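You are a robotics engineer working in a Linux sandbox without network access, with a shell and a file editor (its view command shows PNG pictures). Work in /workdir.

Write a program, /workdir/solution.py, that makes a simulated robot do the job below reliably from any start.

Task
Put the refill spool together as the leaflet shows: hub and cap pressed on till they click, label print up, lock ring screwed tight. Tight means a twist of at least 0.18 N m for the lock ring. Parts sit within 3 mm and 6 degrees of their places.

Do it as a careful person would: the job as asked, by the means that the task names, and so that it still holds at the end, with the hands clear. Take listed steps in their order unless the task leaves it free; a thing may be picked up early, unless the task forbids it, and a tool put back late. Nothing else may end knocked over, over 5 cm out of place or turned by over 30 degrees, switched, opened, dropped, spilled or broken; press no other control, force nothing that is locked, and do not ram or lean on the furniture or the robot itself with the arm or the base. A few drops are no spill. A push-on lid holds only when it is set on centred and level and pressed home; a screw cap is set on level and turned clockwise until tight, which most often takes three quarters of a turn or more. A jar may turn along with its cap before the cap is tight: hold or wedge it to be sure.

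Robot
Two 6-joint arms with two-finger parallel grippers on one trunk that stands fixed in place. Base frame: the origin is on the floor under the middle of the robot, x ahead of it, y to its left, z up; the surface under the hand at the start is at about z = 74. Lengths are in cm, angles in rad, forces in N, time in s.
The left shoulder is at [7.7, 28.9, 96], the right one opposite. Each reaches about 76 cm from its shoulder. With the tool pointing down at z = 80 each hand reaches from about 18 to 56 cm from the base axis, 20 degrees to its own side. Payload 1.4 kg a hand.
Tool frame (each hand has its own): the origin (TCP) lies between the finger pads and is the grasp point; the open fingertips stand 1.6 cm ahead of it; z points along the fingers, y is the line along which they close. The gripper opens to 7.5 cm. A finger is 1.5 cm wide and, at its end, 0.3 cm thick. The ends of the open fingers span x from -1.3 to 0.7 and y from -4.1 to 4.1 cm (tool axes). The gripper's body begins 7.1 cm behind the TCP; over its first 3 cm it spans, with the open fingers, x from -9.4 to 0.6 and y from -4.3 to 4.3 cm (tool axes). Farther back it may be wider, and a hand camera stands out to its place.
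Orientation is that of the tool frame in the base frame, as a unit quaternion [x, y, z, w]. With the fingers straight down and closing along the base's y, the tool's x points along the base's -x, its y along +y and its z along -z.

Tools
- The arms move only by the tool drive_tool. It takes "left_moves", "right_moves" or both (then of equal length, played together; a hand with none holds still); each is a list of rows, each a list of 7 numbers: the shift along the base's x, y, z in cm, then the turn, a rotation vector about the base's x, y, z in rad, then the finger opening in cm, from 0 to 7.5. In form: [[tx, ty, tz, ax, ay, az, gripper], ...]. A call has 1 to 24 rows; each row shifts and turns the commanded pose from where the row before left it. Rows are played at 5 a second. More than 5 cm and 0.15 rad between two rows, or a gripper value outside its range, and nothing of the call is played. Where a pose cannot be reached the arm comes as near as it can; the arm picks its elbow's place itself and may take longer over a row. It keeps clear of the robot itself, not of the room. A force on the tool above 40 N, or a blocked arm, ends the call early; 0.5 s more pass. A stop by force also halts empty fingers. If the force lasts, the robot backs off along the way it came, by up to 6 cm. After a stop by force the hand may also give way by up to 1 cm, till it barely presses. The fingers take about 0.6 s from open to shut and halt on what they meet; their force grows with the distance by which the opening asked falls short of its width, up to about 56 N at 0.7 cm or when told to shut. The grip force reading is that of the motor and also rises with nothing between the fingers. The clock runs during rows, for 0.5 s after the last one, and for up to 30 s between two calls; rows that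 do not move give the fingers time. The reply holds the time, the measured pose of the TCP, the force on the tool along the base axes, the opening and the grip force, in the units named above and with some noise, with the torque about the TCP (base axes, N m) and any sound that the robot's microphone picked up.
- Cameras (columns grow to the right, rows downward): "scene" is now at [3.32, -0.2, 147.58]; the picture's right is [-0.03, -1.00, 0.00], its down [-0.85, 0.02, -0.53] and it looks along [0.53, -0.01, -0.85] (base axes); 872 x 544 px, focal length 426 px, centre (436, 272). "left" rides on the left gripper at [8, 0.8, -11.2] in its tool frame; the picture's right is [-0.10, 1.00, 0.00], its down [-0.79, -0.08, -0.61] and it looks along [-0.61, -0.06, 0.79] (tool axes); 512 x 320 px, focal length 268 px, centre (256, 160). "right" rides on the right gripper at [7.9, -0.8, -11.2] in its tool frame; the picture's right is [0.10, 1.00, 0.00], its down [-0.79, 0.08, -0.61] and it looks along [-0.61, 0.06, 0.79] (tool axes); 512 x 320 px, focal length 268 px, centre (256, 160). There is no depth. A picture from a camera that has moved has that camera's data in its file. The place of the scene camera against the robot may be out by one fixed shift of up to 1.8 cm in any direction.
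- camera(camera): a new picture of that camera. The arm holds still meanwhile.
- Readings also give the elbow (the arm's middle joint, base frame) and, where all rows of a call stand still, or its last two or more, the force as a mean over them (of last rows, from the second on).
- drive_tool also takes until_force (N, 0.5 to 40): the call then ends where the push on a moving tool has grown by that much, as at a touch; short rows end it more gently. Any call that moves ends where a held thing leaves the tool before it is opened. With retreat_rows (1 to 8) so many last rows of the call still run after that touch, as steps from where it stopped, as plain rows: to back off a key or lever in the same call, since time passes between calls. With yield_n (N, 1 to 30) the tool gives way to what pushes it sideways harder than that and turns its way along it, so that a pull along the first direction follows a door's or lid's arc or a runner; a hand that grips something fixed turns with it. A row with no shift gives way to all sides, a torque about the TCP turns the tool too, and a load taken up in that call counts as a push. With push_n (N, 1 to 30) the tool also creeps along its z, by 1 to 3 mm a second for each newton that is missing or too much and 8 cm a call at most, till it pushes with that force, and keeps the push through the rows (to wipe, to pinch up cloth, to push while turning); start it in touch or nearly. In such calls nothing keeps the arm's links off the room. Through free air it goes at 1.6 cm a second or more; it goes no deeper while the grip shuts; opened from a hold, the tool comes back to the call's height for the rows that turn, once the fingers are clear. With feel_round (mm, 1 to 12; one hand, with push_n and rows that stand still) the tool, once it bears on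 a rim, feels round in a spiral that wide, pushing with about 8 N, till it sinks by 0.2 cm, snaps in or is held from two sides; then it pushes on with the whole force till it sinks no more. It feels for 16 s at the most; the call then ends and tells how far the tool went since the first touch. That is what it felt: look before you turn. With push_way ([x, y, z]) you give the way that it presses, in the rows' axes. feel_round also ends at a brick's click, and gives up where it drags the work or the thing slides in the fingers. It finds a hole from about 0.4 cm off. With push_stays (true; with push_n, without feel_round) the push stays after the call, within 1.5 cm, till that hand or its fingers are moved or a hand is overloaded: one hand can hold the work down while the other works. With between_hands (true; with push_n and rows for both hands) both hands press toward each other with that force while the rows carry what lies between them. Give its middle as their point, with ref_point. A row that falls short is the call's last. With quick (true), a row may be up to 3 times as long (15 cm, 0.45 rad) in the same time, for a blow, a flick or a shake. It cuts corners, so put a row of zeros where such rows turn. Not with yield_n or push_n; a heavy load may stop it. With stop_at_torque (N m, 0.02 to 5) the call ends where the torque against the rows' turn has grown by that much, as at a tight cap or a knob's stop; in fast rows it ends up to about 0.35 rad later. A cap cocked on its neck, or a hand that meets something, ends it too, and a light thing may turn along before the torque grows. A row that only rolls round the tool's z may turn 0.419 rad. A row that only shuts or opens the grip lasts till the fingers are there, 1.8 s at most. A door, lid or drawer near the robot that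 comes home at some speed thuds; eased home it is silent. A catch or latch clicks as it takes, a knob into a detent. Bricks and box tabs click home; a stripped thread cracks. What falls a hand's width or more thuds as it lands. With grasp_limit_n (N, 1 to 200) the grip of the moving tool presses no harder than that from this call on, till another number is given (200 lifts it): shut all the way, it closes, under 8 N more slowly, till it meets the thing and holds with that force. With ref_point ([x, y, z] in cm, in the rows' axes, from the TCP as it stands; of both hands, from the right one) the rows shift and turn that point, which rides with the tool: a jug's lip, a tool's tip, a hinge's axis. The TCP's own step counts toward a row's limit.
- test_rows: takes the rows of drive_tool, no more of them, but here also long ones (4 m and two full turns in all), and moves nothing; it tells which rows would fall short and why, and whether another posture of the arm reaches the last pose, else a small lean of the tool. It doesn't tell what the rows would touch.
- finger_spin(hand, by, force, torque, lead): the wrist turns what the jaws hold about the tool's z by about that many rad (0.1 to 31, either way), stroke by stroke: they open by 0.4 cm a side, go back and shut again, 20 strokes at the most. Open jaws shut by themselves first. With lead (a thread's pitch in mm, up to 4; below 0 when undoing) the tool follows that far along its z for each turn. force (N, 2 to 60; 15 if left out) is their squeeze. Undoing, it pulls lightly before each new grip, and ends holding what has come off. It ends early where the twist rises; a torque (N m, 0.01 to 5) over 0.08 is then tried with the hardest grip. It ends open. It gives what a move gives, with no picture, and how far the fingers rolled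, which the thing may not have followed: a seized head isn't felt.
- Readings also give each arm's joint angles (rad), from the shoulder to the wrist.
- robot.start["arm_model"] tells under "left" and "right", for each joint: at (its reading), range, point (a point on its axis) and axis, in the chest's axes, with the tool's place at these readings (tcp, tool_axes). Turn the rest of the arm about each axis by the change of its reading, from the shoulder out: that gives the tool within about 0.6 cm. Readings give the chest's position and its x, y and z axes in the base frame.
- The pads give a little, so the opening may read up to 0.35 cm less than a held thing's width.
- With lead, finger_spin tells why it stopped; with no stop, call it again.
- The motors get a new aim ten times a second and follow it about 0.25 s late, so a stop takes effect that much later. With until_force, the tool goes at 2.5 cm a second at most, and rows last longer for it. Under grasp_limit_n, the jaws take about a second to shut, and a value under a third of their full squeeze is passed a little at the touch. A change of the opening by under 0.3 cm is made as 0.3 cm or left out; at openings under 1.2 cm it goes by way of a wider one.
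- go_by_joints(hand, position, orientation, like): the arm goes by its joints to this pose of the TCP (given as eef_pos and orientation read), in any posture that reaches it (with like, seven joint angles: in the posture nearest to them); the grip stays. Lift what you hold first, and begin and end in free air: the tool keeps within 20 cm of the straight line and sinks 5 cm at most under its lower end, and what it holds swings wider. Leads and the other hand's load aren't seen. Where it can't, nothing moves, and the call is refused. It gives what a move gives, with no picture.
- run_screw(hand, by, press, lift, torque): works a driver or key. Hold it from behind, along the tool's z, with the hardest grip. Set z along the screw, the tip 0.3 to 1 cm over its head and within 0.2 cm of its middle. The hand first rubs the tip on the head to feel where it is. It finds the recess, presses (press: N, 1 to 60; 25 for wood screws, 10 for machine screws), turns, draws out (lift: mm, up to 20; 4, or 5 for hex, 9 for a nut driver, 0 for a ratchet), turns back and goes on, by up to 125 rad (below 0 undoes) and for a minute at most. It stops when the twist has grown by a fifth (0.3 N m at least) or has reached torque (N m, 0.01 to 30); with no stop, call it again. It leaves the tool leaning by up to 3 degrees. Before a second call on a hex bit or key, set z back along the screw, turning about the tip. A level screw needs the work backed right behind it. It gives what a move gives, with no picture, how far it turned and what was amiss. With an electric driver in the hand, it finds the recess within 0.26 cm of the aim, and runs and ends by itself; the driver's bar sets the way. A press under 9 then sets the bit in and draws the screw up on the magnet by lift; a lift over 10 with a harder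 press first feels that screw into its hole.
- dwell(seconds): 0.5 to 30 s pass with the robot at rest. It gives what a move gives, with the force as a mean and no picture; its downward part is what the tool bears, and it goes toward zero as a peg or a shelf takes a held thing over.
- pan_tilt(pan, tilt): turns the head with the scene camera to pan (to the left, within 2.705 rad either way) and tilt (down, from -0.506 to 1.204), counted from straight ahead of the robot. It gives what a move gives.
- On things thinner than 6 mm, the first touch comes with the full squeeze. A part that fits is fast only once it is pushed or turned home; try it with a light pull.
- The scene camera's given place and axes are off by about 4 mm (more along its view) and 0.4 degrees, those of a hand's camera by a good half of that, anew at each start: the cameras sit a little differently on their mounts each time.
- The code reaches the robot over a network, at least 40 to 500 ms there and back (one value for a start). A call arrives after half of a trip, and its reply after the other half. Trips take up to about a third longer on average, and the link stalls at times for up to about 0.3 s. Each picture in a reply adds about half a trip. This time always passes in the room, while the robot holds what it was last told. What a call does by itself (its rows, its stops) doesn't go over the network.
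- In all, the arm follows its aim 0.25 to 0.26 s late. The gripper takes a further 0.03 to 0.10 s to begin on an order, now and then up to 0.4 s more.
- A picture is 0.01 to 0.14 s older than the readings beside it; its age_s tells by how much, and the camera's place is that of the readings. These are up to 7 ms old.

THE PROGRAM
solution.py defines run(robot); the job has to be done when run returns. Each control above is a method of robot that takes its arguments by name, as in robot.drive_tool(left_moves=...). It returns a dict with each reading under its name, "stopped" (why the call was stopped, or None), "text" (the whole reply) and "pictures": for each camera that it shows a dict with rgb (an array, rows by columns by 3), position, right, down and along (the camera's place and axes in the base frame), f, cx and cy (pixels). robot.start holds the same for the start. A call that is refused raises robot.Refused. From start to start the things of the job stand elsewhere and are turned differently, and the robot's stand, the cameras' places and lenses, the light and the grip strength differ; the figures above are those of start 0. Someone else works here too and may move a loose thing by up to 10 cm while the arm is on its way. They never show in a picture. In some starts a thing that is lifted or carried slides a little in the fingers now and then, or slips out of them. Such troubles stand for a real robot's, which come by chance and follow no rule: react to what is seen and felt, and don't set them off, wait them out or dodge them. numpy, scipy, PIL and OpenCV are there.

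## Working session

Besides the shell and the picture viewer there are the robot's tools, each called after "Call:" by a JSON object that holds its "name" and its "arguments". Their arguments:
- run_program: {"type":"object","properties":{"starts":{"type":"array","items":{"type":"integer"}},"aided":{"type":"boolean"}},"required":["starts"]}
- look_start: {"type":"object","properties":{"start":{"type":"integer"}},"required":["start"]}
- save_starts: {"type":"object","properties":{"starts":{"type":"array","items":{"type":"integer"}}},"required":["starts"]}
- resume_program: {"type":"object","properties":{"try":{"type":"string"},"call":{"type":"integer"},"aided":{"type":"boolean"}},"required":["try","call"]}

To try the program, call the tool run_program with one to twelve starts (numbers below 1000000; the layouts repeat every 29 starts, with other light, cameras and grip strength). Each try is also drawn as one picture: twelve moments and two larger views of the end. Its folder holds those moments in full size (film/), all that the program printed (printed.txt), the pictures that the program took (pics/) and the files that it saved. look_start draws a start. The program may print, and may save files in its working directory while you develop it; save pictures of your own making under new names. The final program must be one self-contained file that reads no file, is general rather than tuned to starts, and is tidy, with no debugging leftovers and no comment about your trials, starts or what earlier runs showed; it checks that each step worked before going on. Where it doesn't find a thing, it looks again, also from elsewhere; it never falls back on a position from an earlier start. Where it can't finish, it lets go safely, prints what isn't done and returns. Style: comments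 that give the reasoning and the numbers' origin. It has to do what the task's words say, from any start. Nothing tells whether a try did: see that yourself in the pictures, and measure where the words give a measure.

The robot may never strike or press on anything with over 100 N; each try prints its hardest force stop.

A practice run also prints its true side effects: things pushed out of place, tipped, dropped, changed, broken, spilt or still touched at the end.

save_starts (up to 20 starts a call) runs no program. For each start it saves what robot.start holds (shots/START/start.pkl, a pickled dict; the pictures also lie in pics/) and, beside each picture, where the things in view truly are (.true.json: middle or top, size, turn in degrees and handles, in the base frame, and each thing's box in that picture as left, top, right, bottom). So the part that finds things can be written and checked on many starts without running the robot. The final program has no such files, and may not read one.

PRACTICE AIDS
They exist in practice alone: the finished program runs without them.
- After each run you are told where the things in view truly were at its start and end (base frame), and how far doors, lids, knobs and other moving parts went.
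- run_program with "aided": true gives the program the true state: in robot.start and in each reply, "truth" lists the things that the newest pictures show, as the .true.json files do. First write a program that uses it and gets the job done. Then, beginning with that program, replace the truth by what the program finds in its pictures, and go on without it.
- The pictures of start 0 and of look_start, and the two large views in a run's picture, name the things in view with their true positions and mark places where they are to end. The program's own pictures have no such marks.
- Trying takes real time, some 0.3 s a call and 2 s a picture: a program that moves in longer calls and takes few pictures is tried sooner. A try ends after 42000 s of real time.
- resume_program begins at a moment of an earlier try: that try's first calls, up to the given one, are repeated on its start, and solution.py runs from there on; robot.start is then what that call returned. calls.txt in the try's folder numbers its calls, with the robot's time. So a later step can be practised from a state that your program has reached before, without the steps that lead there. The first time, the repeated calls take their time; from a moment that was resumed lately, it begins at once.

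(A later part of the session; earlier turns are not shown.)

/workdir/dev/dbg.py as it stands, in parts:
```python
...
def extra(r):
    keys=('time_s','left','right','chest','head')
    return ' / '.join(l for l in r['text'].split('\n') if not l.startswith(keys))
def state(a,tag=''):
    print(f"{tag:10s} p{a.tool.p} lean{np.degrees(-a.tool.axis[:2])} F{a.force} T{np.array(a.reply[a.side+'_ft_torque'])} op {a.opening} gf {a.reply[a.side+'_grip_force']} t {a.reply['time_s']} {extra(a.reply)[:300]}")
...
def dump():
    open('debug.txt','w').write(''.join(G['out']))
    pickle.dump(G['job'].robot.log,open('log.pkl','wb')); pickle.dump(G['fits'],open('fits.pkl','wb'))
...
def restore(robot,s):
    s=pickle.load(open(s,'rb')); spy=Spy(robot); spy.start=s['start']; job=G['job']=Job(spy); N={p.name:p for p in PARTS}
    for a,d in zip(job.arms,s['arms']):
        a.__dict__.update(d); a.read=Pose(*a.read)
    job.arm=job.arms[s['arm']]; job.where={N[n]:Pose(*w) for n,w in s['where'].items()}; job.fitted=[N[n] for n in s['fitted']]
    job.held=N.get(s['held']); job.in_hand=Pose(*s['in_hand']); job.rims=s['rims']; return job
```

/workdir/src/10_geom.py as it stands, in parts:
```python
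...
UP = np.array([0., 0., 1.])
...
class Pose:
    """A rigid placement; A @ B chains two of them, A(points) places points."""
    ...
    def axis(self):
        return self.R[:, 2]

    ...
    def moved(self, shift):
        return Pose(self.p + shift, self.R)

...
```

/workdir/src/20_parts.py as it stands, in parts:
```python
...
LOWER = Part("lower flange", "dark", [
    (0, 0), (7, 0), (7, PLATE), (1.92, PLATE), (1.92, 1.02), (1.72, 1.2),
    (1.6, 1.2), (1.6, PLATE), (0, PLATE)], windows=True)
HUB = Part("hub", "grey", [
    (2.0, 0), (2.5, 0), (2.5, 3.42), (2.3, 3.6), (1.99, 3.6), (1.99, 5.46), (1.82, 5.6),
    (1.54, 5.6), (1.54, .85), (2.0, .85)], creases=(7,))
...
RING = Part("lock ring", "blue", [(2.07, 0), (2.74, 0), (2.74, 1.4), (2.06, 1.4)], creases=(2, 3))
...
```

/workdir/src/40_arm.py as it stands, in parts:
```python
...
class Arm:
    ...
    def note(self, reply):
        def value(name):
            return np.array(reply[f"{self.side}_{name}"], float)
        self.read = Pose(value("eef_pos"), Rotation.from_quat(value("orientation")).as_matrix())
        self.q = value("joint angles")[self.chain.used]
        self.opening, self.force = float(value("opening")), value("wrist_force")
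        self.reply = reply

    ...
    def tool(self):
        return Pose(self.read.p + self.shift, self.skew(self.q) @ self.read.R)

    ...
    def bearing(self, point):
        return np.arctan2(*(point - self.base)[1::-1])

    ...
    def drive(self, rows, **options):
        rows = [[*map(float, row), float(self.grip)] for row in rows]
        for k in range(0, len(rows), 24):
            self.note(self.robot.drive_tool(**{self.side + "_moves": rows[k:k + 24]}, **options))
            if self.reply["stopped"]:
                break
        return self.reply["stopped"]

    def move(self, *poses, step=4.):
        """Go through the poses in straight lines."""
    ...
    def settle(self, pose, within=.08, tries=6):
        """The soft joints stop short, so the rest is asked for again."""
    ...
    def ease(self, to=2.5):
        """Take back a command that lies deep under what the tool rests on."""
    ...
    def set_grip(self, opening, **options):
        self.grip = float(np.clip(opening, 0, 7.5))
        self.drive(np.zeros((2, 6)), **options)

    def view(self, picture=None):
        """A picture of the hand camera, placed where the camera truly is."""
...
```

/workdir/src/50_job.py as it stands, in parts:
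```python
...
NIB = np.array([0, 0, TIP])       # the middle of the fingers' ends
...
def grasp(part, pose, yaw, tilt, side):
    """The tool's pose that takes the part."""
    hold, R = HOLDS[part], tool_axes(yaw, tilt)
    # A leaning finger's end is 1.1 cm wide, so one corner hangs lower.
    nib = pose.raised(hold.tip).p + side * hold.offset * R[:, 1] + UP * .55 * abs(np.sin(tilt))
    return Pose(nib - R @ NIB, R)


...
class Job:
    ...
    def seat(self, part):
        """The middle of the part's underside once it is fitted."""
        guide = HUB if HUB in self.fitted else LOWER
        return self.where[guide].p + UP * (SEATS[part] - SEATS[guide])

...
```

```bash
cd /workdir && cat src/30_vision.py && cat dev/dbg.py dev/e2.py dev/e3.py dev/build.py dev/show.py dev/lib.py
```

```text
# ---------------------------------------------------------------------------
# Seeing. Colour only says where to search, as glare and colour cast shift it;
# a place comes from laying the part's outline on the picture's edges.
# ---------------------------------------------------------------------------

def colour_mask(hsv, colour):
    hue, sat, val = np.moveaxis(hsv, -1, 0)

    def hues(low, high):
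        return (hue - low) % 360 < high - low
    rules = {
        "red": lambda: hues(-20, 13) & (sat > .25),
        "orange": lambda: hues(3, 42) & ((sat > .58) | (val > 225) & (sat > .12)),
        "yellow": lambda: hues(40, 68) & ((sat > .55) | (val > 235) & (sat > .3)),
        "blue": lambda: hues(200, 245) & (sat > .35),
        "white": lambda: (sat < .22) & (val > 140),
        "grey": lambda: (sat < .22) | hues(190, 260) & (sat < .35) | (val < 25),
        "dark": lambda: ((sat < .24) | hues(190, 260) & (sat < .4) | (val < 25)) & (val < 150),
        "green": lambda: hues(85, 185) & (sat > .1),
        "wood": lambda: hues(20, 56) & (sat > .14) & (sat < .58) & (val > 50)}
    return rules[colour]().astype(np.float32)


def sample(image, pixels):
    """Values of the image at pixels[..., 2]; zero outside it."""
    flat = np.clip(pixels, -1e4, 1e4).astype(np.float32).reshape(len(pixels), -1, 2)
    out = [cv2.remap(image, x[..., 0], x[..., 1], cv2.INTER_LINEAR)
           for x in np.split(flat, range(30000, len(flat), 30000))]
    return np.concatenate(out).reshape(pixels.shape[:-1] + image.shape[2:])


def camera_pose(picture):
    u, _, v = np.linalg.svd(np.c_[picture["right"], picture["down"], picture["along"]])
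    return Pose(picture["position"], u @ v)


class View:
    """A picture, its camera, and what is known to stand in the way in it."""

    def __init__(self, picture, pose):
        self.pose, self.f = pose, picture["f"]
        self.centre = np.array([picture["cx"], picture["cy"]]) - .5
        self.rgb = picture["rgb"].astype(np.float32)
        self.hsv = cv2.cvtColor(cv2.GaussianBlur(self.rgb, (0, 0), .7), cv2.COLOR_RGB2HSV)
        self.free = np.ones(self.rgb.shape[:2], np.float32)
        self.free[:2] = self.free[-2:] = self.free[:, :2] = self.free[:, -2:] = 0
        self.masks = {}
        self.solids = []            # (part, pose) of things that may hide others
        self.riders = []            # (part, height over the thing that is sought)
        # The way of the edge at each pixel, as a doubled angle so that light
        # to dark and dark to light count alike. Slopes under 3 levels a pixel
        # are grain.
        smooth = cv2.GaussianBlur(self.rgb, (0, 0), .8)
        gx, gy = (cv2.Sobel(smooth, -1, *d, scale=1 / 8) for d in ((1, 0), (0, 1)))
        xx, xy, yy = dot(gx, gx), dot(gx, gy), dot(gy, gy)
        self.grain = np.dstack([xx - yy, 2 * xy]) / (xx + yy + 9)[..., None]

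    def project(self, points):
        c = (points - self.pose.p) @ self.pose.R
        return self.f * c[..., :2] / np.maximum(c[..., 2:], .1) + self.centre

    def mask_out(self, corners):
        """Leave the convex body with these corners out of account."""
        hull = cv2.convexHull(np.clip(self.project(corners), -3e3, 3e3).astype(np.int32))
        cv2.fillConvexPoly(self.free, hull, 0)
        cv2.polylines(self.free, [hull], True, 0, 3)

    def in_sight(self, points, part, place):
        seen = np.ones(len(points), bool)
        for other, pose in self.solids + [(p, place.raised(h)) for p, h in self.riders]:
            if other is not part:
                seen &= ~other.hides(pose.inv(points), pose.inv(self.pose.p))
        return seen

    def normals(self, at, along):
        t = unit(self.project(at + .01 * along) - self.project(at))
        return np.c_[t[:, 1], -t[:, 0]]

    def outline(self, part, pose, windows=True):
        """Visible edge points (base frame) and their normals in the picture."""
        at, along, out = part.edges(pose.inv(self.pose.p), windows)
        seen = self.in_sight(pose(at + .08 * out), part, pose)
        return pose(at[seen]), self.normals(pose(at[seen]), along[seen] @ pose.R.T)

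    def agreement(self, grain, points, normals):
        """Mean match of the picture's edges, for each row of points."""
        pixels = self.project(points)
        way = np.c_[normals[:, 0] ** 2 - normals[:, 1] ** 2, 2 * normals[:, 0] * normals[:, 1]]
        free = sample(self.free, pixels)
        return ((dot(sample(grain, pixels), way) * free).sum(1)
                / np.maximum(free.sum(1), .3 * len(normals) + 1))

    def share(self, mask, points):
        """The share of each row of points that has the mask's colour."""
        pixels = self.project(points)
        free = sample(self.free, pixels)
        return (sample(mask, pixels) * free).sum(1) / np.maximum(free.sum(1), 3)

    def find_edges(self, pixels, normals, reach):
        """The best edge within reach (px) along each normal, and its weight."""
        s = np.arange(-reach - 1, reach + 1.01, .5)
        line = pixels[:, None] + s[:, None] * normals[:, None]
        across = np.c_[-normals[:, 1], normals[:, 0]][:, None]
        colours = sum(sample(self.rgb, line + k * across) for k in (-1, 0, 1)) / 3
        step = np.linalg.norm(colours[:, 3:] - colours[:, :-3], axis=-1)
        s = (s[3:] + s[:-3])[1:-1] / 2
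        before, peak, after = step[:, :-2], step[:, 1:-1], step[:, 2:]
        merit = peak * (peak >= before) * (peak >= after) * np.exp(-.5 * (s / reach) ** 2)
        best = np.arange(len(pixels)), merit.argmax(1)
        bend = np.minimum(before - 2 * peak + after, -1e-6)[best]
        shift = s[best[1]] + np.clip(.25 * (before - after)[best] / bend, -.25, .25)
        weight = np.minimum(peak[best] / 25, 1) * (merit[best] > 3)
        return pixels + shift[:, None] * normals, weight * (sample(self.free, line).min(1) > .99)

    def fit(self, outline, guess, spread, reaches, start):
        """The pose that lays outline(pose) on the edges.

        spread is how far the guess may be off: three shifts (cm) and three
        turns (rad) about the base's axes."""
        prior, pose = np.diag(1 / np.square(spread)), start
        for reach in reaches:
            at, normals = outline(pose)
            if len(at) < 8:
                break
            edge, weight = self.find_edges(self.project(at), normals, reach)
            own = pose.inv(at)
            for _ in range(4):
                at = pose(own)
                c = (at - self.pose.p) @ self.pose.R
                miss = dot(edge - self.project(at), normals)
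                slope = np.c_[normals, -dot(normals, c[:, :2]) / c[:, 2]] * self.f / c[:, 2:]
                slope = slope @ self.pose.R.T
                J = np.c_[slope, np.cross(at - pose.p, slope)]
                # An edge is good to about 0.7 px; far misses are other edges.
                w = weight / (1 + (miss / max(.7, reach / 4)) ** 2) ** 2 / .7 ** 2
                info = J.T @ (J * w[:, None]) + prior
                back = np.r_[guess.p - pose.p, rotvec(guess.R @ pose.R.T)]
                d = np.linalg.solve(info, J.T @ (w * miss) + prior @ back)
                pose = Pose(pose.p + d[:3], turn(d[3:]) @ pose.R)
        return pose

    def refine(self, part, guess, spread, reaches=(6, 4, 2.5, 2, 2)):
        """The best fit near a guess. Rims lie close together in a picture and
        a fit may lock on the wrong one, so it is begun from several places."""
        ray, best = unit(guess.p - self.pose.p), Sighting(guess, 0.)
        for deep, high in ((0, 0), (-1, 0), (1, 0), (0, -.5), (0, .5), (-1.5, .5), (1.5, -.5)):
            start = guess.moved((ray * deep + UP * high) * spread[2])
            pose = self.fit(lambda p: self.outline(part, p), guess, spread, reaches, start)
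            best = max(best, Sighting(pose, self.score(part, pose)), key=lambda s: s.score)
            if best.score > .9:
                break
        return best

    def score(self, part, pose):
        """From 0 to 1: how well edges and colour bear out the part there."""
        at, normals = self.outline(part, pose)
        face = pose(part.surface(pose.inv(self.pose.p)))
        face = face[self.in_sight(face, part, pose)]
        if len(at) < 8 or len(face) < 2:
            return 0.
        colour = self.share(self.coloured(part.colour), face[None])[0]
        return float(self.agreement(self.grain, at[None], normals)[0] * min(1, .35 + 1.3 * colour))

    def coloured(self, colour):
        if colour not in self.masks:
            self.masks[colour] = colour_mask(self.hsv, colour)
        return self.masks[colour]

    def search(self, part, around, reach, spread, accept=lambda pose: True):
        """The best sighting of the part within reach (x, y) of a pose."""
        step = .35
        grid = np.stack(np.meshgrid(*(np.arange(-r, r + .01, step) for r in np.ones(2) * reach),
                                    0), -1).reshape(-1, 3)
        mask = self.coloured(part.colour)
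        blur = .6 * step * self.f / np.linalg.norm(around.p - self.pose.p)
        grain = cv2.GaussianBlur(self.grain, (0, 0), max(blur, .8))
        merit = np.zeros(len(grid))
        # The outline changes little within a tile of 6 cm.
        tiles, tile_of = np.unique(np.round(grid / 6), axis=0, return_inverse=True)
        for k in range(len(tiles)):
            rows = np.flatnonzero(tile_of.ravel() == k)
            middle = grid[rows].mean(0)
            pose, shifts = around.moved(middle), (grid[rows] - middle)[:, None]
            face = pose(part.surface(pose.inv(self.pose.p)))
            face = face[self.in_sight(face, part, pose)]
            colour = self.share(mask, face + shifts) if len(face) else np.zeros(len(rows))
            likely = colour > .2
            if likely.any():
                at, normals = self.outline(part, pose, windows=False)
                if len(at) >= 8:
                    edges = self.agreement(grain, at + shifts[likely], normals)
                    merit[rows[likely]] = edges * np.minimum(1, colour[likely] / .7)
        best = Sighting(around, 0.)
        for _ in range(4):
            k = merit.argmax()
            if merit[k] <= 0 or best.score > .8:
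                break
            merit[np.linalg.norm(grid - grid[k], axis=1) < .9] = 0
            pose = around.moved(grid[k])
            if part.windows:
                pose = max((pose.spun(a) for a in np.arange(0, SECTOR, .07)),
                           key=lambda p: self.window_match(part, p, grain))
            if accept(pose):
                best = max(best, self.refine(part, pose, spread, reaches=(9, 6, 4, 2.5, 2, 2)),
                           key=lambda s: s.score)
            else:
                merit[np.linalg.norm(grid - grid[k], axis=1) < part.radius] = 0
        return best

    def window_match(self, part, pose, grain):
        """Windows are told by their colour and by their edges."""
        at, normals = self.outline(part, pose)
        mask = self.coloured(part.colour)
        a = np.arange(6) * SECTOR
        spokes, holes = self.share(mask, pose(polar(4.9, np.array([a + SECTOR / 2, a]), PLATE)))
        return self.agreement(grain, at[None], normals)[0] + .1 * (spokes - holes)


Sighting = namedtuple("Sighting", "pose score")

# The fingers in the tool frame, from their outline in the hand cameras: height
# along z, thickness behind the pad, and the pad's rear edge along x.
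FINGER_FRONT = .67
FINGER_Z = np.array([1.4, .8, 0., -1.5, -3., -4.5, -5.5])
FINGER_THICK = np.array([.19, .32, .44, .72, 1.35, 1.96, 2.35])
FINGER_REAR = np.array([-.5, -1.12, -1.76, -2.74, -3.72, -4.7, -5.4])
TIP = 1.6                   # the fingertips stand so far ahead of the TCP


def finger_edges(opening, z):
    """For each finger: its outer front edge and its pad's rear edge."""
    thick, rear = (np.interp(-z, -FINGER_Z, v) for v in (FINGER_THICK, FINGER_REAR))
    return [(np.c_[FINGER_FRONT + 0 * z, s * (opening / 2 + thick), z],
             np.c_[rear, s * opening / 2 + 0 * z, z]) for s in (-1, 1)]


def mask_gripper(view, tool, opening):
    for low, high in ((1.45, -1.5), (-1.5, -5.5), (-5.5, -7.5)):
        for front, rear in finger_edges(opening, np.array([low, high])):
            pad = np.c_[front[:, 0], rear[:, 1:]]
            view.mask_out(tool(np.r_[front, rear, pad]))
    view.mask_out(tool([(x, y, z) for x in (.7, -9) for y in (-6.2, 6.2) for z in (-5.8, -9)]))


def finger_outline(view, tool, opening):
    z = np.arange(1.2, -5, -.15)
    at, ahead = (tool(np.concatenate(sum(finger_edges(opening, z + d), ()))) for d in (0, .02))
    return at, view.normals(at, unit(ahead - at))


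def find_fingers(view, tool, opening):
    """How far the fingers seem from their place (tool axes), and the match."""
    def match(pose, shifts, grain):
        at, normals = finger_outline(view, pose, opening)
        return view.agreement(grain, at + shifts[:, None], normals)
    grid = np.array(list(product(np.arange(-1.05, 1.06, .15), repeat=3)))
    rough = tool.moved(grid[match(tool, grid, cv2.GaussianBlur(view.grain, (0, 0), 1.5)).argmax()])
    pose = view.fit(lambda p: finger_outline(view, p, opening), tool, [.4] * 3 + [.004] * 3,
                    (5, 3, 2, 2), rough)
    return tool.inv(pose.p), match(pose, np.zeros((1, 3)), view.grain)[0]
import pickle
np.set_printoptions(suppress=True,linewidth=200,precision=2)
TN={'lower flange':LOWER,'refill hub':HUB,'filament refill':REFILL,'upper flange':UPPER,'label ring':LABEL,'lock ring':RING,'desiccant cartridge':CARTRIDGE,'hub cap':CAP}
def tpose(t): return Pose([*t['centre'][:2],t['foot_top_z'][0]],turn(UP*np.radians(t['yaw']+30)))
class Spy:
    def __init__(s,robot):
        s.r=robot; s.start=robot.start; s.Refused=robot.Refused; s.log=[]; s.truth={}; s.see(robot.start); s.n=0; s.npic=0
    def see(s,r):
        for t in r.get('truth') or []:
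            if t['name'] in TN: s.truth[TN[t['name']]]=t
    def __getattr__(s,name):
        def f(**k):
            r=getattr(s.r,name)(**k); s.see(r); s.n+=1; s.npic+=name=='camera'; s.log.append((name,k,{a:b for a,b in r.items() if a!='pictures'})); return r
        return f
    def tt(s,*parts):
        return ' | '.join(f"{p.name[:6]} {s.truth[p]['centre']} tilt {s.truth[p]['tilt']} yaw {s.truth[p]['yaw']}" for p in parts)
def extra(r):
    keys=('time_s','left','right','chest','head')
    return ' / '.join(l for l in r['text'].split('\n') if not l.startswith(keys))
def state(a,tag=''):
    print(f"{tag:10s} p{a.tool.p} lean{np.degrees(-a.tool.axis[:2])} F{a.force} T{np.array(a.reply[a.side+'_ft_torque'])} op {a.opening} gf {a.reply[a.side+'_grip_force']} t {a.reply['time_s']} {extra(a.reply)[:300]}")
G={'fits':[],'out':[]}
_view=Arm.view
def _v(self,*a):
    v=G['view']=_view(self,*a); G['tool']=self.tool; G['opening']=self.opening; return v
Arm.view=_v
def dump():
    open('debug.txt','w').write(''.join(G['out']))
    pickle.dump(G['job'].robot.log,open('log.pkl','wb')); pickle.dump(G['fits'],open('fits.pkl','wb'))
def log(tag,*a):
    job=G['job']; spy=job.robot; out=[]
    for x in a:
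        if isinstance(x,Part):
            t=spy.truth.get(x); out.append(x.name[:6]+(f" true {tpose(t).p} t{t['tilt']}" if t else ''))
        elif isinstance(x,Sighting): out.append(f"s{x.score:.2f} {x.pose.p} lean{np.degrees(x.pose.axis[:2])}")
        elif isinstance(x,(float,list,np.ndarray)): out.append(str(np.round(np.array(x,float),2)))
        else: out.append(str(x))
    arm=job.arm; r=arm.reply
    S=[x for x in a if isinstance(x,Sighting)]
    if S and tag!='survey':
        v=G['view']; P=[x for x in a if isinstance(x,Part)][0]
        G['fits'].append(dict(n=spy.n,tag=tag,part=P.name,pose=(S[0].pose.p,S[0].pose.R),score=S[0].score,pic=spy.npic,cam=(v.pose.p,v.pose.R),f=v.f,tool=(G['tool'].p,G['tool'].R),opening=G['opening'],solids=[(q.name,w.p,w.R) for q,w in v.solids]+[(q.name,S[0].pose.raised(h).p,S[0].pose.R) for q,h in v.riders],truth={q.name:t for q,t in spy.truth.items()}))
    if tag in('shut','press','state'): out.append(f"p{arm.tool.p} F{arm.force} Tz {r[arm.side+'_ft_torque'][2]} op {arm.opening} gf {r[arm.side+'_grip_force']} {extra(r)[:200]}")
    G['out'].append(' '.join([f"{spy.n:3d} {arm.side[0]} {tag}",*out])+'\n')
def begin(robot):
    job=G['job']=Job(Spy(robot)); return job
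def snapshot(job):
    P=lambda p:(p.p,p.R)
    arms=[{k:(P(v) if isinstance(v,Pose) else v) for k,v in a.__dict__.items() if k not in('robot','chain')} for a in job.arms]
    s=dict(arms=arms,arm=job.arms.index(job.arm),where={p.name:P(w) for p,w in job.where.items()},fitted=[p.name for p in job.fitted],held=job.held and job.held.name,in_hand=P(job.in_hand),rims=job.rims,start=dict(job.robot.start))
    pickle.dump(s,open(f'snap{job.robot.n}.pkl','wb')); print('SNAP',job.robot.n)
def restore(robot,s):
    s=pickle.load(open(s,'rb')); spy=Spy(robot); spy.start=s['start']; job=G['job']=Job(spy); N={p.name:p for p in PARTS}
    for a,d in zip(job.arms,s['arms']):
        a.__dict__.update(d); a.read=Pose(*a.read)
    job.arm=job.arms[s['arm']]; job.where={N[n]:Pose(*w) for n,w in s['where'].items()}; job.fitted=[N[n] for n in s['fitted']]
    job.held=N.get(s['held']); job.in_hand=Pose(*s['in_hand']); job.rims=s['rims']; return job
def run(robot):
    job=begin(robot); robot=job.robot
    try:
        view=job.survey(PARTS)
        for arm in job.arms[::-1]: job.calibrate(arm)
        site=job.free_site(view,LOWER); log('site',site)
        job.move_part(LOWER,site); job.fitted=[LOWER]
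        for part in PARTS[1:6]:
            job.pick(part); arm=job.arm
            if part in (UPPER,LABEL): job.hook(part)
            else:
                R,top=job.bring_over(part)
                arm.settle(job.over_spool(R,top+.5),.06)
                left=arm.descend(job.over_spool(R,{REFILL:2.4,CARTRIDGE:2.1}.get(part,0))); log('state',left); job.view()
                if part in(HUB,CAP): job.press()
                if part is RING:
                    snapshot(job); return
                job.release(min(7.5,HOLDS[part].width+{REFILL:.4}.get(part,1.5)))
            job.inspect(part)
    except Setback as e: print('SETBACK',e)
    finally: dump()
def run(robot):
    job=restore(robot,'/workdir/runs/013_start2/snap321.pkl'); robot=job.robot; arm=job.arm
    def show(tag):
        state(arm,tag); arm.view(); T=robot.truth
        print('      ring',T[RING]['centre'],T[RING]['yaw'],'tilt',T[RING]['tilt'],'hub',T[HUB]['centre'],T[HUB]['yaw'],'lower',T[LOWER]['yaw'],'q6',arm.q[5])
    try:
        arm.ease(); arm.set_grip(6.8); show('rest')
        c=job.seat(RING); yaw=arm.bearing(c)+.9
        for stroke in range(4):
            g=grasp(RING,Pose(c+UP*.9),yaw,0,0); arm.move(g.moved(UP*.2)); arm.settle(g,.07)
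            arm.set_grip(0,grasp_limit_n=7); arm.set_grip(0,grasp_limit_n=30); show('grip')
            for k in range(2):
                arm.drive([np.r_[0,0,0,arm.read.axis*.15]]*6,push_n=4,stop_at_torque=.3); show('turn')
                if arm.reply['stopped']: return
            arm.ease(); arm.set_grip(6.8)
            c[2]=job.seat(RING)[2]+robot.truth[RING]['centre'][2]-80.3
    finally: dump()
"""python3 dev/build.py [main file]: joins src/[0-8]*.py and an optional experiment into solution.py"""
import glob,sys
t=''.join(open(f).read() for f in sorted(glob.glob('/workdir/src/[0-8]*.py')))
for f in sys.argv[1:]: t+='\n\n'+open(f).read()
open('/workdir/solution.py','w').write(t)
"""python3 dev/show.py RUN cols scale n1 n2 ... : the pictures at these call numbers with their fits -> /tmp/z.png"""
exec(open('/workdir/dev/lib.py').read())
F=load_fits(sys.argv[1]); tile([whole([f for f in F if f['n']==int(n)],float(sys.argv[3])) for n in sys.argv[4:]],int(sys.argv[2]))
import glob,pickle,json,sys,time,os
for _f in sorted(glob.glob('/workdir/src/[0-8]*.py')): exec(compile(open(_f).read(),_f,'exec'))
from PIL import Image
np.set_printoptions(suppress=True,linewidth=160)
TN={'lower flange':LOWER,'refill hub':HUB,'filament refill':REFILL,'upper flange':UPPER,'label ring':LABEL,'lock ring':RING,'desiccant cartridge':CARTRIDGE,'hub cap':CAP}
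def tpose(t): return Pose([*t['centre'][:2],t['foot_top_z'][0]],turn(UP*np.radians(t['yaw']+30)))
def hand_view(st,pic,c,mount=None):
    tool=Pose(st[c+'_eef_pos'],Rotation.from_quat(st[c+'_orientation']).as_matrix())
    v=View(pic,camera_pose(pic))
    if mount is None:
        p,_=v.fit(lambda p:finger_outline(v,p,st[c+'_opening']),tool,[.25]*3+[.004]*3,(12,8,5,3,2,2))
        mount=tool.inv(p.p)
    v.pose=v.pose.moved(-tool.R@mount)
    mask_gripper(v,tool,st[c+'_opening'])
    return v,tool,mount
def draw(view,part,pose,size=320,pad=12,text=''):
    X,_=view.outline(part,pose); uv=view.project(X if len(X) else pose.p[None])
    c=(uv.min(0)+uv.max(0))/2; r=(uv.max(0)-uv.min(0)).max()/2+pad; k=size/(2*r)
    M=np.array([[k,0,size/2-k*c[0]],[0,k,size/2-k*c[1]]])
    im=cv2.warpAffine((255*(view.rgb/255)**.8*(.75+.25*view.free[...,None])).astype(np.uint8),M,(size,size),flags=cv2.INTER_CUBIC)
    for q in uv: cv2.circle(im,tuple(np.round((M@[*q,1])*4).astype(int)),3,(0,255,0),-1,cv2.LINE_AA,2)
    cv2.putText(im,text,(2,12),0,.45,(255,0,255))
    return im
def tile(ims,cols,out='/tmp/z.png'):
    ims=list(ims); ims+=[ims[0]*0]*(-len(ims)%cols)
    Image.fromarray(np.vstack([np.hstack(ims[i:i+cols]) for i in range(0,len(ims),cols)])).save(out)
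def load_pic(run,n,cam=None):
    f=glob.glob(f'/workdir/runs/{run}*/pics/{n:03d}_{cam or "*"}.png')[0]; j=json.load(open(f[:-4]+'.json'))
    return f,j
BYNAME={p.name:p for p in PARTS}
def load_fits(run):
    out=[]
    for d in sorted(glob.glob(f'/workdir/runs/{run}*')):
        if not os.path.exists(d+'/fits.pkl'): continue
        pics=[f for f in sorted(glob.glob(d+'/pics/*.png')) if not os.path.basename(f).startswith('000')]
        for f in pickle.load(open(d+'/fits.pkl','rb')): f['file']=pics[f['pic']-1]; f['run']=os.path.basename(d); out.append(f)
    return out
def fit_view(f):
    v=View(dict(rgb=np.array(Image.open(f['file']).convert('RGB')),f=f['f'],cx=256,cy=160),Pose(*f['cam']))
    mask_gripper(v,Pose(*f['tool']),f['opening']); v.solids=[(BYNAME[n],Pose(p,R)) for n,p,R in f['solids']]
    return v,BYNAME[f['part']],Pose(*f['pose'])
def whole(fs,scale=1):
    v=fit_view(fs[0])[0]; im=cv2.resize((255*(v.rgb/255)**.8).astype(np.uint8),None,fx=scale,fy=scale,interpolation=cv2.INTER_CUBIC); txt=str(fs[0]['n'])
    for f,c in zip(fs,[(0,255,0),(255,0,255),(0,255,255),(255,255,0)]*3):
        v,part,pose=fit_view(f); txt+=f" {f['tag']}:{part.name[:3]} {f['score']:.2f}"
        for q in v.project(v.outline(part,pose)[0]): cv2.circle(im,tuple(np.round(((q+.5)*scale-.5)*4).astype(int)),3,c,-1,cv2.LINE_AA,2)
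    cv2.putText(im,txt,(2,12),0,.45,(255,0,0)); return im
```

```bash
cd /workdir && ls runs runs/015* && cat runs/015*/debug.txt | cut -c1-400 | tail -40; cat start0/pics/000_scene.json | head -50; ls shots/0/pics
```

```text
runs:
003_start6
004_start6
005_start7
006_start10
006_start15
006_start2
006_start4
007_start0
008_start0
009_start0
010_start0
010_start3
011_start3
012_start2
012_start3
013_start2
013_start3
014_start2
015_start2

runs/015_start2:
calls.txt
debug.txt
film
film.png
fits.pkl
log.pkl
pics
printed.txt
solution.py
{"position": [3.32, -0.2, 147.58], "right": [-0.0257, -0.9997, 0.0], "down": [-0.8465, 0.0217, -0.532], "along": [0.5318, -0.0137, -0.8468], "f": 426.0, "cx": 436.0, "cy": 272.0, "age_s": 0.042}000_left.json
000_left.png
000_left.true.json
000_right.json
000_right.png
000_right.true.json
000_scene.json
000_scene.png
000_scene.true.json
```

```bash
cd /workdir && cat runs/015*/printed.txt | cut -c1-500; cat shots/0/pics/000_scene.true.json | python3 -m json.tool --compact | cut -c1-3000
```

```text
rest       p[32.8   1.98 82.22] lean[0.06 0.01] F[-0.8 -0.6  0.3] T[-0.03 -0.03 -0.02] op 6.82 gf 0.2 t 364.6 
      ring [32.7, 1.1, 80.4] -37.0 tilt 0 hub [32.7, 1.1, 77.2] 90.0 lower -126.0 q6 0.07
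grip       p[32.58  1.89 82.76] lean[-0.03 -0.08] F[0.3 0.2 0.5] T[-0.03  0.02  0.06] op 5.33 gf 28.5 t 375.9 
      ring [32.7, 1.1, 80.4] -37.0 tilt 0 hub [32.7, 1.1, 77.2] 90.0 lower -126.0 q6 -0.787
turn       p[32.45  1.97 82.71] lean[-0.74 -0.2 ] F[ 0.  -0.5  3.7] T[0.16 0.21 0.05] op 5.33 gf 28.4 t 377.9 
      ring [32.2, 1.2, 80.4] -87.0 tilt 0 hub [32.2, 1.2, 77.2] 72.0 lower -144.0 q6 0.03
turn       p[32.57  1.98 82.51] lean[-0.62  0.51] F[2.1 0.9 5.4] T[-0.02  0.    0.05] op 5.33 gf 28.6 t 380.0 
      ring [32.2, 1.3, 80.3] -139.0 tilt 0 hub [32.2, 1.3, 77.2] 68.0 lower -148.0 q6 0.848
grip       p[32.48  1.79 82.47] lean[ 0.71 -0.1 ] F[-1.3  0.2  1.2] T[ 0.02 -0.02 -0.03] op 5.36 gf 30.1 t 394.0 
      ring [32.4, 1.3, 80.3] -139.0 tilt 0 hub [32.4, 1.3, 77.2] 68.0 lower -148.0 q6 -0.789
turn       p[32.41  1.82 82.38] lean[ 0.32 -0.08] F[ 0.6 -1.2  2.7] T[0.04 0.01 0.06] op 5.36 gf 30.1 t 396.0 
      ring [32.4, 1.2, 80.3] 170.0 tilt 0 hub [32.4, 1.2, 77.2] 65.0 lower -151.0 q6 0.016
turn       p[32.44  1.89 82.24] lean[ 0.6  -0.07] F[1.7 0.5 4.2] T[-0.02  0.    0.06] op 5.36 gf 31.0 t 398.1 
      ring [32.4, 1.2, 80.3] 119.0 tilt 0 hub [32.4, 1.2, 77.2] 65.0 lower -151.0 q6 0.834
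grip       p[32.56  1.84 82.59] lean[0.38 0.03] F[1.2 0.6 1.1] T[0.   0.03 0.02] op 5.39 gf 30.7 t 412.7 
      ring [32.6, 1.3, 80.3] 119.0 tilt 0 hub [32.6, 1.3, 77.2] 65.0 lower -151.0 q6 -0.785
turn       p[32.42  1.73 82.51] lean[-0.24 -0.22] F[-2.  -3.9  4.6] T[0.11 0.09 0.06] op 5.39 gf 30.9 t 414.7 
      ring [32.3, 1.1, 80.2] 68.0 tilt 0 hub [32.3, 1.1, 77.2] 60.0 lower -156.0 q6 0.023
turn       p[32.47  1.89 82.36] lean[ 0.04 -0.3 ] F[1.6 2.2 6.4] T[-0.34 -0.01  0.03] op 5.39 gf 30.9 t 416.8 
      ring [32.3, 1.2, 80.2] 17.0 tilt 0 hub [32.3, 1.2, 77.2] 55.0 lower -161.0 q6 0.846
grip       p[32.43  1.72 82.38] lean[0.27 0.27] F[ 0.8 -0.6  1.6] T[ 0.01  0.05 -0.07] op 5.36 gf 31.1 t 430.1 
      ring [32.5, 1.3, 80.2] 17.0 tilt 0 hub [32.5, 1.3, 77.2] 55.0 lower -161.0 q6 -0.789
turn       p[32.27  1.77 82.28] lean[-0.18  0.19] F[-1.8 -3.   3.3] T[0.03 0.02 0.07] op 5.36 gf 30.8 t 432.1 heard: pop
      ring [32.3, 1.2, 80.1] -33.0 tilt 0 hub [32.3, 1.2, 77.2] 53.0 lower -163.0 q6 0.019
turn       p[32.29  1.95 82.11] lean[-0.07  0.05] F[-0.6  0.   3.5] T[-0.06 -0.03  0.06] op 5.36 gf 30.7 t 434.2 
      ring [32.4, 1.3, 80.1] -85.0 tilt 0 hub [32.4, 1.3, 77.2] 47.0 lower -163.0 q6 0.841
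{"time_s":0.0,"things":[{"name":"lower flange","centre":[49.5,4.4,74.6],"size":[14.0,14.0,1.2],"yaw":-85.0,"tilt":0,"foot_top_z":[74.0,75.2],"box":[381,245,451,305]},{"name":"filament refill","centre":[55.0,38.2,76.2],"size":[12.4,12.4,3.6],"yaw":-91.0,"tilt":0,"foot_top_z":[74.4,78.0],"box":[216,222,284,280]},{"name":"upper flange","centre":[56.2,-20.4,76.4],"size":[14.0,14.0,0.4],"yaw":-94.0,"tilt":0,"foot_top_z":[76.2,76.6],"box":[501,211,569,266]},{"name":"label ring","centre":[45.3,-31.7,76.3],"size":[8.4,8.4,0.2],"yaw":-94.0,"tilt":0,"foot_top_z":[76.2,76.4],"box":[580,263,624,301]},{"name":"desiccant cartridge","centre":[54.4,22.0,76.8],"size":[2.9,2.9,4.8],"yaw":5.0,"tilt":0,"foot_top_z":[74.4,79.2]},{"name":"refill hub","centre":[44.0,32.1,77.2],"size":[5.0,5.0,5.6],"yaw":135.0,"tilt":0,"foot_top_z":[74.4,80.0],"box":[252,277,286,312]},{"name":"lock ring","centre":[43.4,-22.7,75.1],"size":[5.5,5.5,1.4],"yaw":89.0,"tilt":0,"foot_top_z":[74.4,75.8],"box":[541,281,571,309]},{"name":"hub cap","centre":[53.2,-30.6,75.3],"size":[3.8,3.8,1.8],"yaw":91.0,"tilt":0,"foot_top_z":[74.4,76.2],"box":[578,254,595,260]},{"name":"flange tray","centre":[51.9,-25.0,75.1],"size":[27.0,25.5,2.2],"yaw":-94.0,"tilt":0,"foot_top_z":[74.0,76.2],"box":[491,208,640,318]},{"name":"refill tray","centre":[51.9,33.7,74.6],"size":[27.0,25.5,1.2],"yaw":-91.0,"tilt":0,"foot_top_z":[74.0,75.2],"box":[186,216,334,325]}]}
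```

View /workdir/runs/015_start2/film.png

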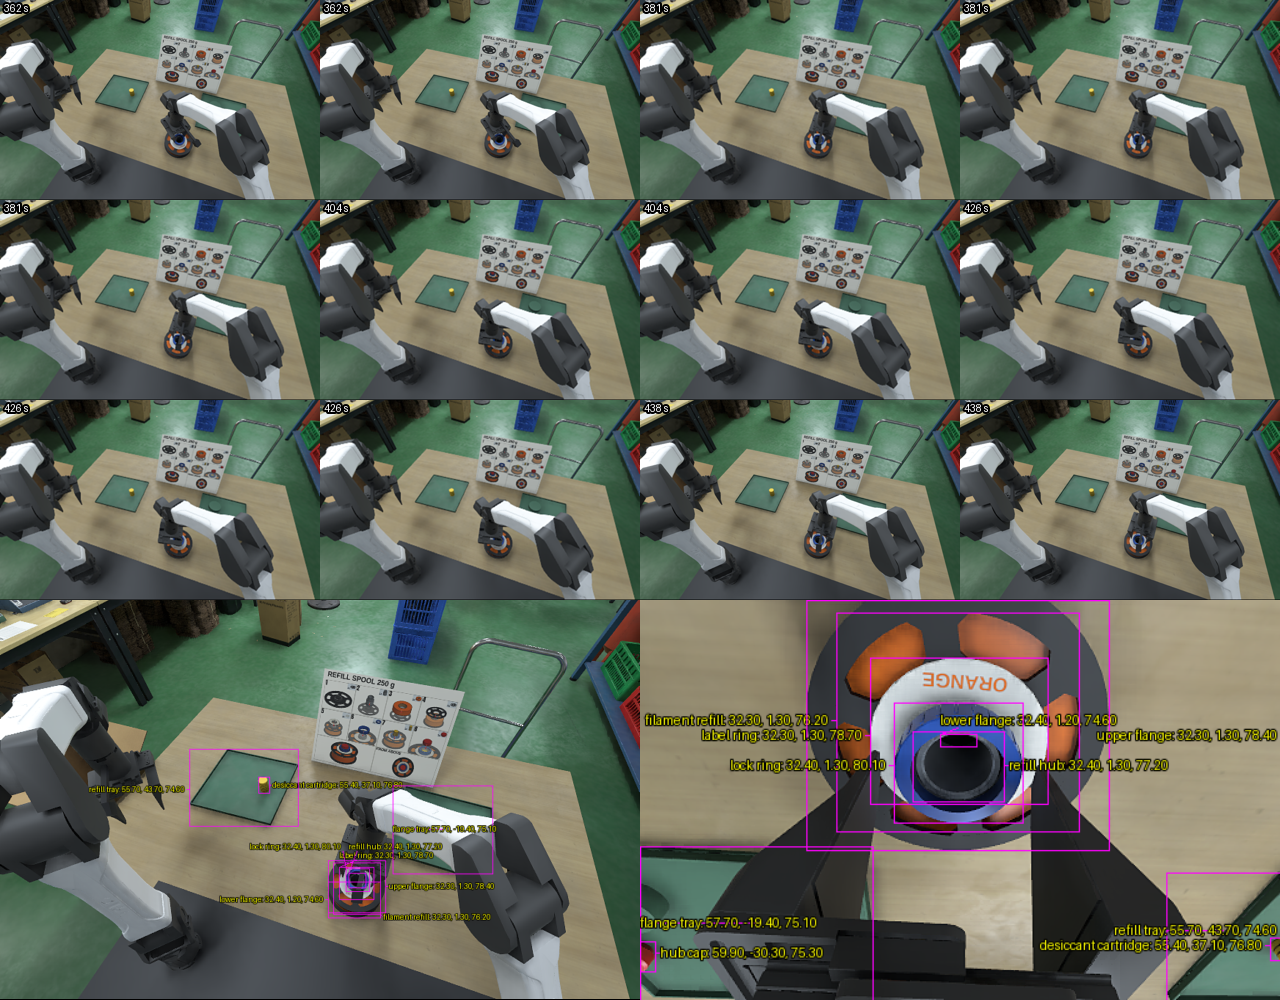

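```bash
cd /workdir && cat > dev/e3.py <<'EOF'
def run(robot):
    job=restore(robot,'/workdir/runs/013_start2/snap321.pkl'); robot=job.robot; arm=job.arm
    def show(tag):
        state(arm,tag); arm.view(); T=robot.truth
        print('      ring',T[RING]['centre'],T[RING]['yaw'],'tilt',T[RING]['tilt'],'hub',T[HUB]['centre'],T[HUB]['yaw'],'lower',T[LOWER]['yaw'],'q6',arm.q[5])
    try:
        arm.ease(); arm.set_grip(6.8)
        c=job.seat(RING); yaw=arm.bearing(c)
        g=grasp(RING,Pose(c+UP*.7),yaw,0,0); arm.move(g.moved(UP*.2)); arm.settle(g,.07); show('rest')
        for k in range(6):
            arm.note(robot.finger_spin(hand=arm.side,by=6,force=6,torque=.25,lead=3)); show('spin')
            if 'pop' in str(arm.reply.get('heard')): break
    finally: dump()
EOF
python3 dev/build.py dev/dbg.py dev/e3.py
```

```text
(no output)
```

Call:
{"name": "resume_program", "arguments": {"try": "013_start2", "call": 321, "aided": true}}

```text
start 2: the program ran to its end; ended at 572 s after 22 calls; force stops 0; side effects: rs label is still touched; rs ring is still touched; picture: runs/016_start2/film.png
truly, at the start (base frame, cm): lower flange middle [52.4, 10.8, 74.6], turned -161.0 degrees; filament refill middle [58.6, 48.3, 76.2], turned -88.0 degrees; upper flange middle [61.8, -14.7, 76.4], turned -91.0 degrees; label ring middle [51.4, -26.4, 76.3], turned -91.0 degrees; desiccant cartridge middle [55.4, 37.1, 76.8], turned 105.0 degrees; refill hub middle [45.9, 42.0, 77.2], turned 150.0 degrees; lock ring middle [34.3, -14.8, 74.7], turned -55.0 degrees; hub cap middle [59.9, -30.3, 75.3], turned -148.0 degrees; flange tray middle [57.7, -19.4, 75.1], turned -91.0 degrees; refill tray middle [55.7, 43.7, 74.6], turned -88.0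 degrees
truly, at the end (base frame, cm): lower flange middle [32.7, 0.9, 74.6], turned -27.0 degrees; filament refill middle [32.7, 0.9, 76.2], turned 15.0 degrees; upper flange middle [32.8, 0.8, 78.5], turned -30.0 degrees; label ring middle [32.6, 0.9, 78.8], turned -63.0 degrees; desiccant cartridge middle [55.4, 37.1, 76.8], turned 105.0 degrees; refill hub middle [32.7, 0.9, 77.2], turned -170.0 degrees; lock ring middle [32.7, 0.9, 80.2], turned -166.0 degrees; flange tray middle [57.7, -19.4, 75.1], turned -91.0 degrees; refill tray middle [55.7, 43.7, 74.6], turned -88.0 degrees
rest       p[32.53  1.72 82.35] lean[0.02 0.03] F[1.7 1.1 0. ] T[ 0.    0.01 -0.01] op 6.82 gf 0.0 t 370.8 
      ring [32.7, 1.1, 80.4] -37.0 tilt 0 hub [32.7, 1.1, 77.2] 90.0 lower -126.0 q6 0.03
spin       p[32.59  1.9  80.47] lean[-0.76 -0.77] F[0.8 0.4 0.3] T[-0.01 -0.02  0.07] op 7.47 gf 0.0 t 441.6 fingers rolled: 4.904 / strokes: 5
      ring [33.1, 1.2, 80.3] 46.0 tilt 0 hub [33.1, 1.2, 77.2] -76.0 lower 68.0 q6 1.609
spin       p[32.91  1.7  80.63] lean[-0.32 -0.88] F[0.8 0.3 0.3] T[0.   0.03 0.02] op 7.47 gf 0.0 t 507.2 fingers rolled: 3.176 / strokes: 4
      ring [32.9, 1.0, 80.2] -131.0 tilt 0 hub [32.9, 1.0, 77.2] -136.0 lower 8.0 q6 2.049
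spin       p[33.31  1.84 80.32] lean[-0.7  -1.74] F[ 0.  -0.4  3.2] T[0.   0.03 0.03] op 6.76 gf 5.3 t 564.9 fingers rolled: 0.611 / strokes: 2 / stopped: the grip shut on nothing
      ring [32.7, 0.9, 80.2] -166.0 tilt 0 hub [32.7, 0.9, 77.2] -170.0 lower -26.0 q6 2.051
spin       p[33.31  1.85 80.33] lean[-0.7  -1.74] F[1.3 0.  2.8] T[-0.01 -0.01  0.01] op 6.73 gf 8.5 t 567.4 fingers rolled: 0.0 / strokes: 0 / stopped: the jaws are shut, and hold nothing
      ring [32.7, 0.9, 80.2] -166.0 tilt 0 hub [32.7, 0.9, 77.2] -170.0 lower -27.0 q6 2.051
spin       p[33.33  1.82 80.33] lean[-0.7  -1.74] F[ 0.  -0.8  1.8] T[ 0.03 -0.05  0.02] op 6.73 gf 8.7 t 569.8 fingers rolled: 0.0 / strokes: 0 / stopped: the jaws are shut, and hold nothing
      ring [32.7, 0.9, 80.2] -166.0 tilt 0 hub [32.7, 0.9, 77.2] -170.0 lower -27.0 q6 2.051
spin       p[33.32  1.83 80.33] lean[-0.7  -1.74] F[ 0.7 -0.6  2. ] T[-0.01  0.02  0.01] op 6.73 gf 9.2 t 572.1 fingers rolled: 0.0 / strokes: 0 / stopped: the jaws are shut, and hold nothing
      ring [32.7, 0.9, 80.2] -166.0 tilt 0 hub [32.7, 0.9, 77.2] -170.0 lower -27.0 q6 2.051
```

```bash
cd /workdir && cat > dev/e3.py <<'EOF'
def run(robot):
    job=restore(robot,'/workdir/runs/013_start2/snap321.pkl'); robot=job.robot; arm=job.arm
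    def show(tag):
        arm.view(); T=robot.truth; r=arm.reply
        print(f"{tag:6s} p{arm.tool.p} lean{np.degrees(-arm.tool.axis[:2])} F{arm.force} T{np.array(r[arm.side+'_ft_torque'])} op {arm.opening} q6 {arm.q[5]:.2f} | ring",T[RING]['centre'],T[RING]['yaw'],'t',T[RING]['tilt'],'rel',(T[RING]['yaw']-T[HUB]['yaw'])%360,'hub-low',(T[HUB]['yaw']-T[LOWER]['yaw'])%360,extra(r)[:100])
    try:
        arm.ease(); arm.set_grip(6.8); show('rest')
        c=job.seat(RING); yaw=arm.bearing(c)+1.2
        for stroke in range(12):
            c=np.r_[c[:2],job.seat(RING)[2]+robot.truth[RING]['centre'][2]-80.4+.8]
            g=grasp(RING,Pose(c),yaw,0,0); arm.move(g.moved(UP*.2)); arm.settle(g,.07)
            arm.set_grip(0,grasp_limit_n=7);  arm.set_grip(0,grasp_limit_n=12)
            arm.drive([np.r_[0,0,0,arm.read.axis*.15]]*16,push_n=8,stop_at_torque=.3); show('turn')
            if arm.reply['stopped'] or arm.reply.get('heard'): return
            arm.ease(); arm.set_grip(6.8)
            c=arm.tool(NIB)
    finally: dump()
EOF
python3 dev/build.py dev/dbg.py dev/e3.py
```

```text
(no output)
```

Call:
{"name": "resume_program", "arguments": {"try": "013_start2", "call": 321, "aided": true}}

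```text
start 2: the program ran to its end; ended at 670 s after 162 calls; force stops 0; side effects: rs hub is still touched; rs ring is still touched; picture: runs/017_start2/film.png
truly, at the start (base frame, cm): lower flange middle [52.4, 10.8, 74.6], turned -161.0 degrees; filament refill middle [58.6, 48.3, 76.2], turned -88.0 degrees; upper flange middle [61.8, -14.7, 76.4], turned -91.0 degrees; label ring middle [51.4, -26.4, 76.3], turned -91.0 degrees; desiccant cartridge middle [55.4, 37.1, 76.8], turned 105.0 degrees; refill hub middle [45.9, 42.0, 77.2], turned 150.0 degrees; lock ring middle [34.3, -14.8, 74.7], turned -55.0 degrees; hub cap middle [59.9, -30.3, 75.3], turned -148.0 degrees; flange tray middle [57.7, -19.4, 75.1], turned -91.0 degrees; refill tray middle [55.7, 43.7, 74.6], turned -88.0 degrees
truly, at the end (base frame, cm): lower flange middle [33.4, 7.9, 74.6], turned 4.0 degrees; filament refill middle [33.4, 8.0, 76.2], turned 46.0 degrees; upper flange middle [33.4, 7.8, 78.4], turned 77.0 degrees; label ring middle [33.4, 7.8, 78.7], turned 111.0 degrees; desiccant cartridge middle [55.4, 37.1, 76.8], turned 105.0 degrees; refill hub middle [33.4, 7.9, 77.2], turned -140.0 degrees; lock ring middle [33.4, 7.9, 79.9], turned 169.0 degrees; hub cap middle [59.9, -30.3, 75.3], turned -148.0 degrees; flange tray middle [57.7, -19.4, 75.1], turned -91.0 degrees; refill tray middle [55.7, 43.7, 74.6], turned -88.0 degrees
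rest   p[32.8   2.01 82.19] lean[0.08 0.  ] F[-0.8 -0.6  0.3] T[-0.03 -0.03 -0.02] op 6.82 q6 0.07 | ring [32.7, 1.1, 80.4] -37.0 t 0 rel 233.0 hub-low 216.0 
turn   p[32.41  1.87 81.99] lean[0.29 1.01] F[1.8 0.3 8.7] T[-0.01  0.03  0.06] op 5.39 q6 1.13 | ring [32.2, 1.3, 80.3] -172.0 t 0 rel 119.0 hub-low 216.0 
turn   p[32.42  2.15 81.84] lean[0.58 1.61] F[ 0.  -0.4  9.4] T[0.03 0.05 0.07] op 5.42 q6 1.12 | ring [32.3, 1.5, 80.2] 53.0 t 0 rel 347.0 hub-low 216.0 
turn   p[32.25  2.76 80.05] lean[-0.19 -2.07] F[0.7 1.2 7.6] T[-0.07 -0.23  0.05] op 0.0 q6 1.13 | ring [32.7, 1.6, 80.1] -46.0 t 0 rel 247.0 hub-low 216.0 
turn   p[32.14  3.37 80.25] lean[-0.05 -1.11] F[-0.6  1.   7.3] T[ 0.   -0.23  0.07] op 0.0 q6 1.15 | ring [32.3, 2.1, 80.1] 47.0 t 0 rel 206.0 hub-low 216.0 
turn   p[32.38  3.79 80.09] lean[ 0.32 -0.76] F[-0.7  1.6  4.5] T[-0.01 -0.11  0.04] op 0.0 q6 1.14 | ring [32.7, 2.8, 80.0] 125.0 t 0 rel 147.0 hub-low 216.0 
turn   p[33.07  4.82 81.08] lean[-0.42 -1.09] F[0.7 0.9 4.9] T[ 0.02 -0.05  0.02] op 0.0 q6 1.16 | ring [32.5, 3.6, 80.0] -115.0 t 0 rel 134.0 hub-low 217.0 
turn   p[33.19  5.42 80.68] lean[-0.93 -0.69] F[-1.8 -0.1  7. ] T[-0.01 -0.11  0.04] op 0.0 q6 1.17 | ring [33.0, 3.8, 80.0] -10.0 t 0 rel 99.0 hub-low 216.0 
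turn   p[33.23  5.92 80.44] lean[-0.22 -0.43] F[1.  1.8 6.3] T[ 0.03 -0.13  0.07] op 0.0 q6 1.17 | ring [33.2, 4.5, 80.0] 92.0 t 0 rel 65.0 hub-low 216.0 
turn   p[33.54  6.86 80.75] lean[-0.61 -1.15] F[-0.5  1.   3.1] T[ 0.03 -0.08  0.03] op 0.0 q6 1.19 | ring [33.3, 5.4, 79.9] -142.0 t 0 rel 51.0 hub-low 216.0 
turn   p[33.41  7.4  80.24] lean[-0.09 -1.04] F[0.9 0.6 6.7] T[-0.02 -0.14  0.06] op 0.0 q6 1.19 | ring [33.6, 6.1, 79.9] -38.0 t 0 rel 14.0 hub-low 216.0 
turn   p[33.26  8.01 80.23] lean[ 0.05 -0.75] F[-0.2  3.3  5.8] T[-0.05 -0.19  0.03] op 0.03 q6 1.20 | ring [33.4, 6.8, 79.9] 64.0 t 0 rel 338.0 hub-low 216.0 
turn   p[33.06  9.02 80.16] lean[-0.34 -0.69] F[-0.4  1.8  6.1] T[ 0.   -0.13  0.07] op 0.0 q6 1.22 | ring [33.2, 7.7, 79.9] 168.0 t 0 rel 308.0 hub-low 217.0
```

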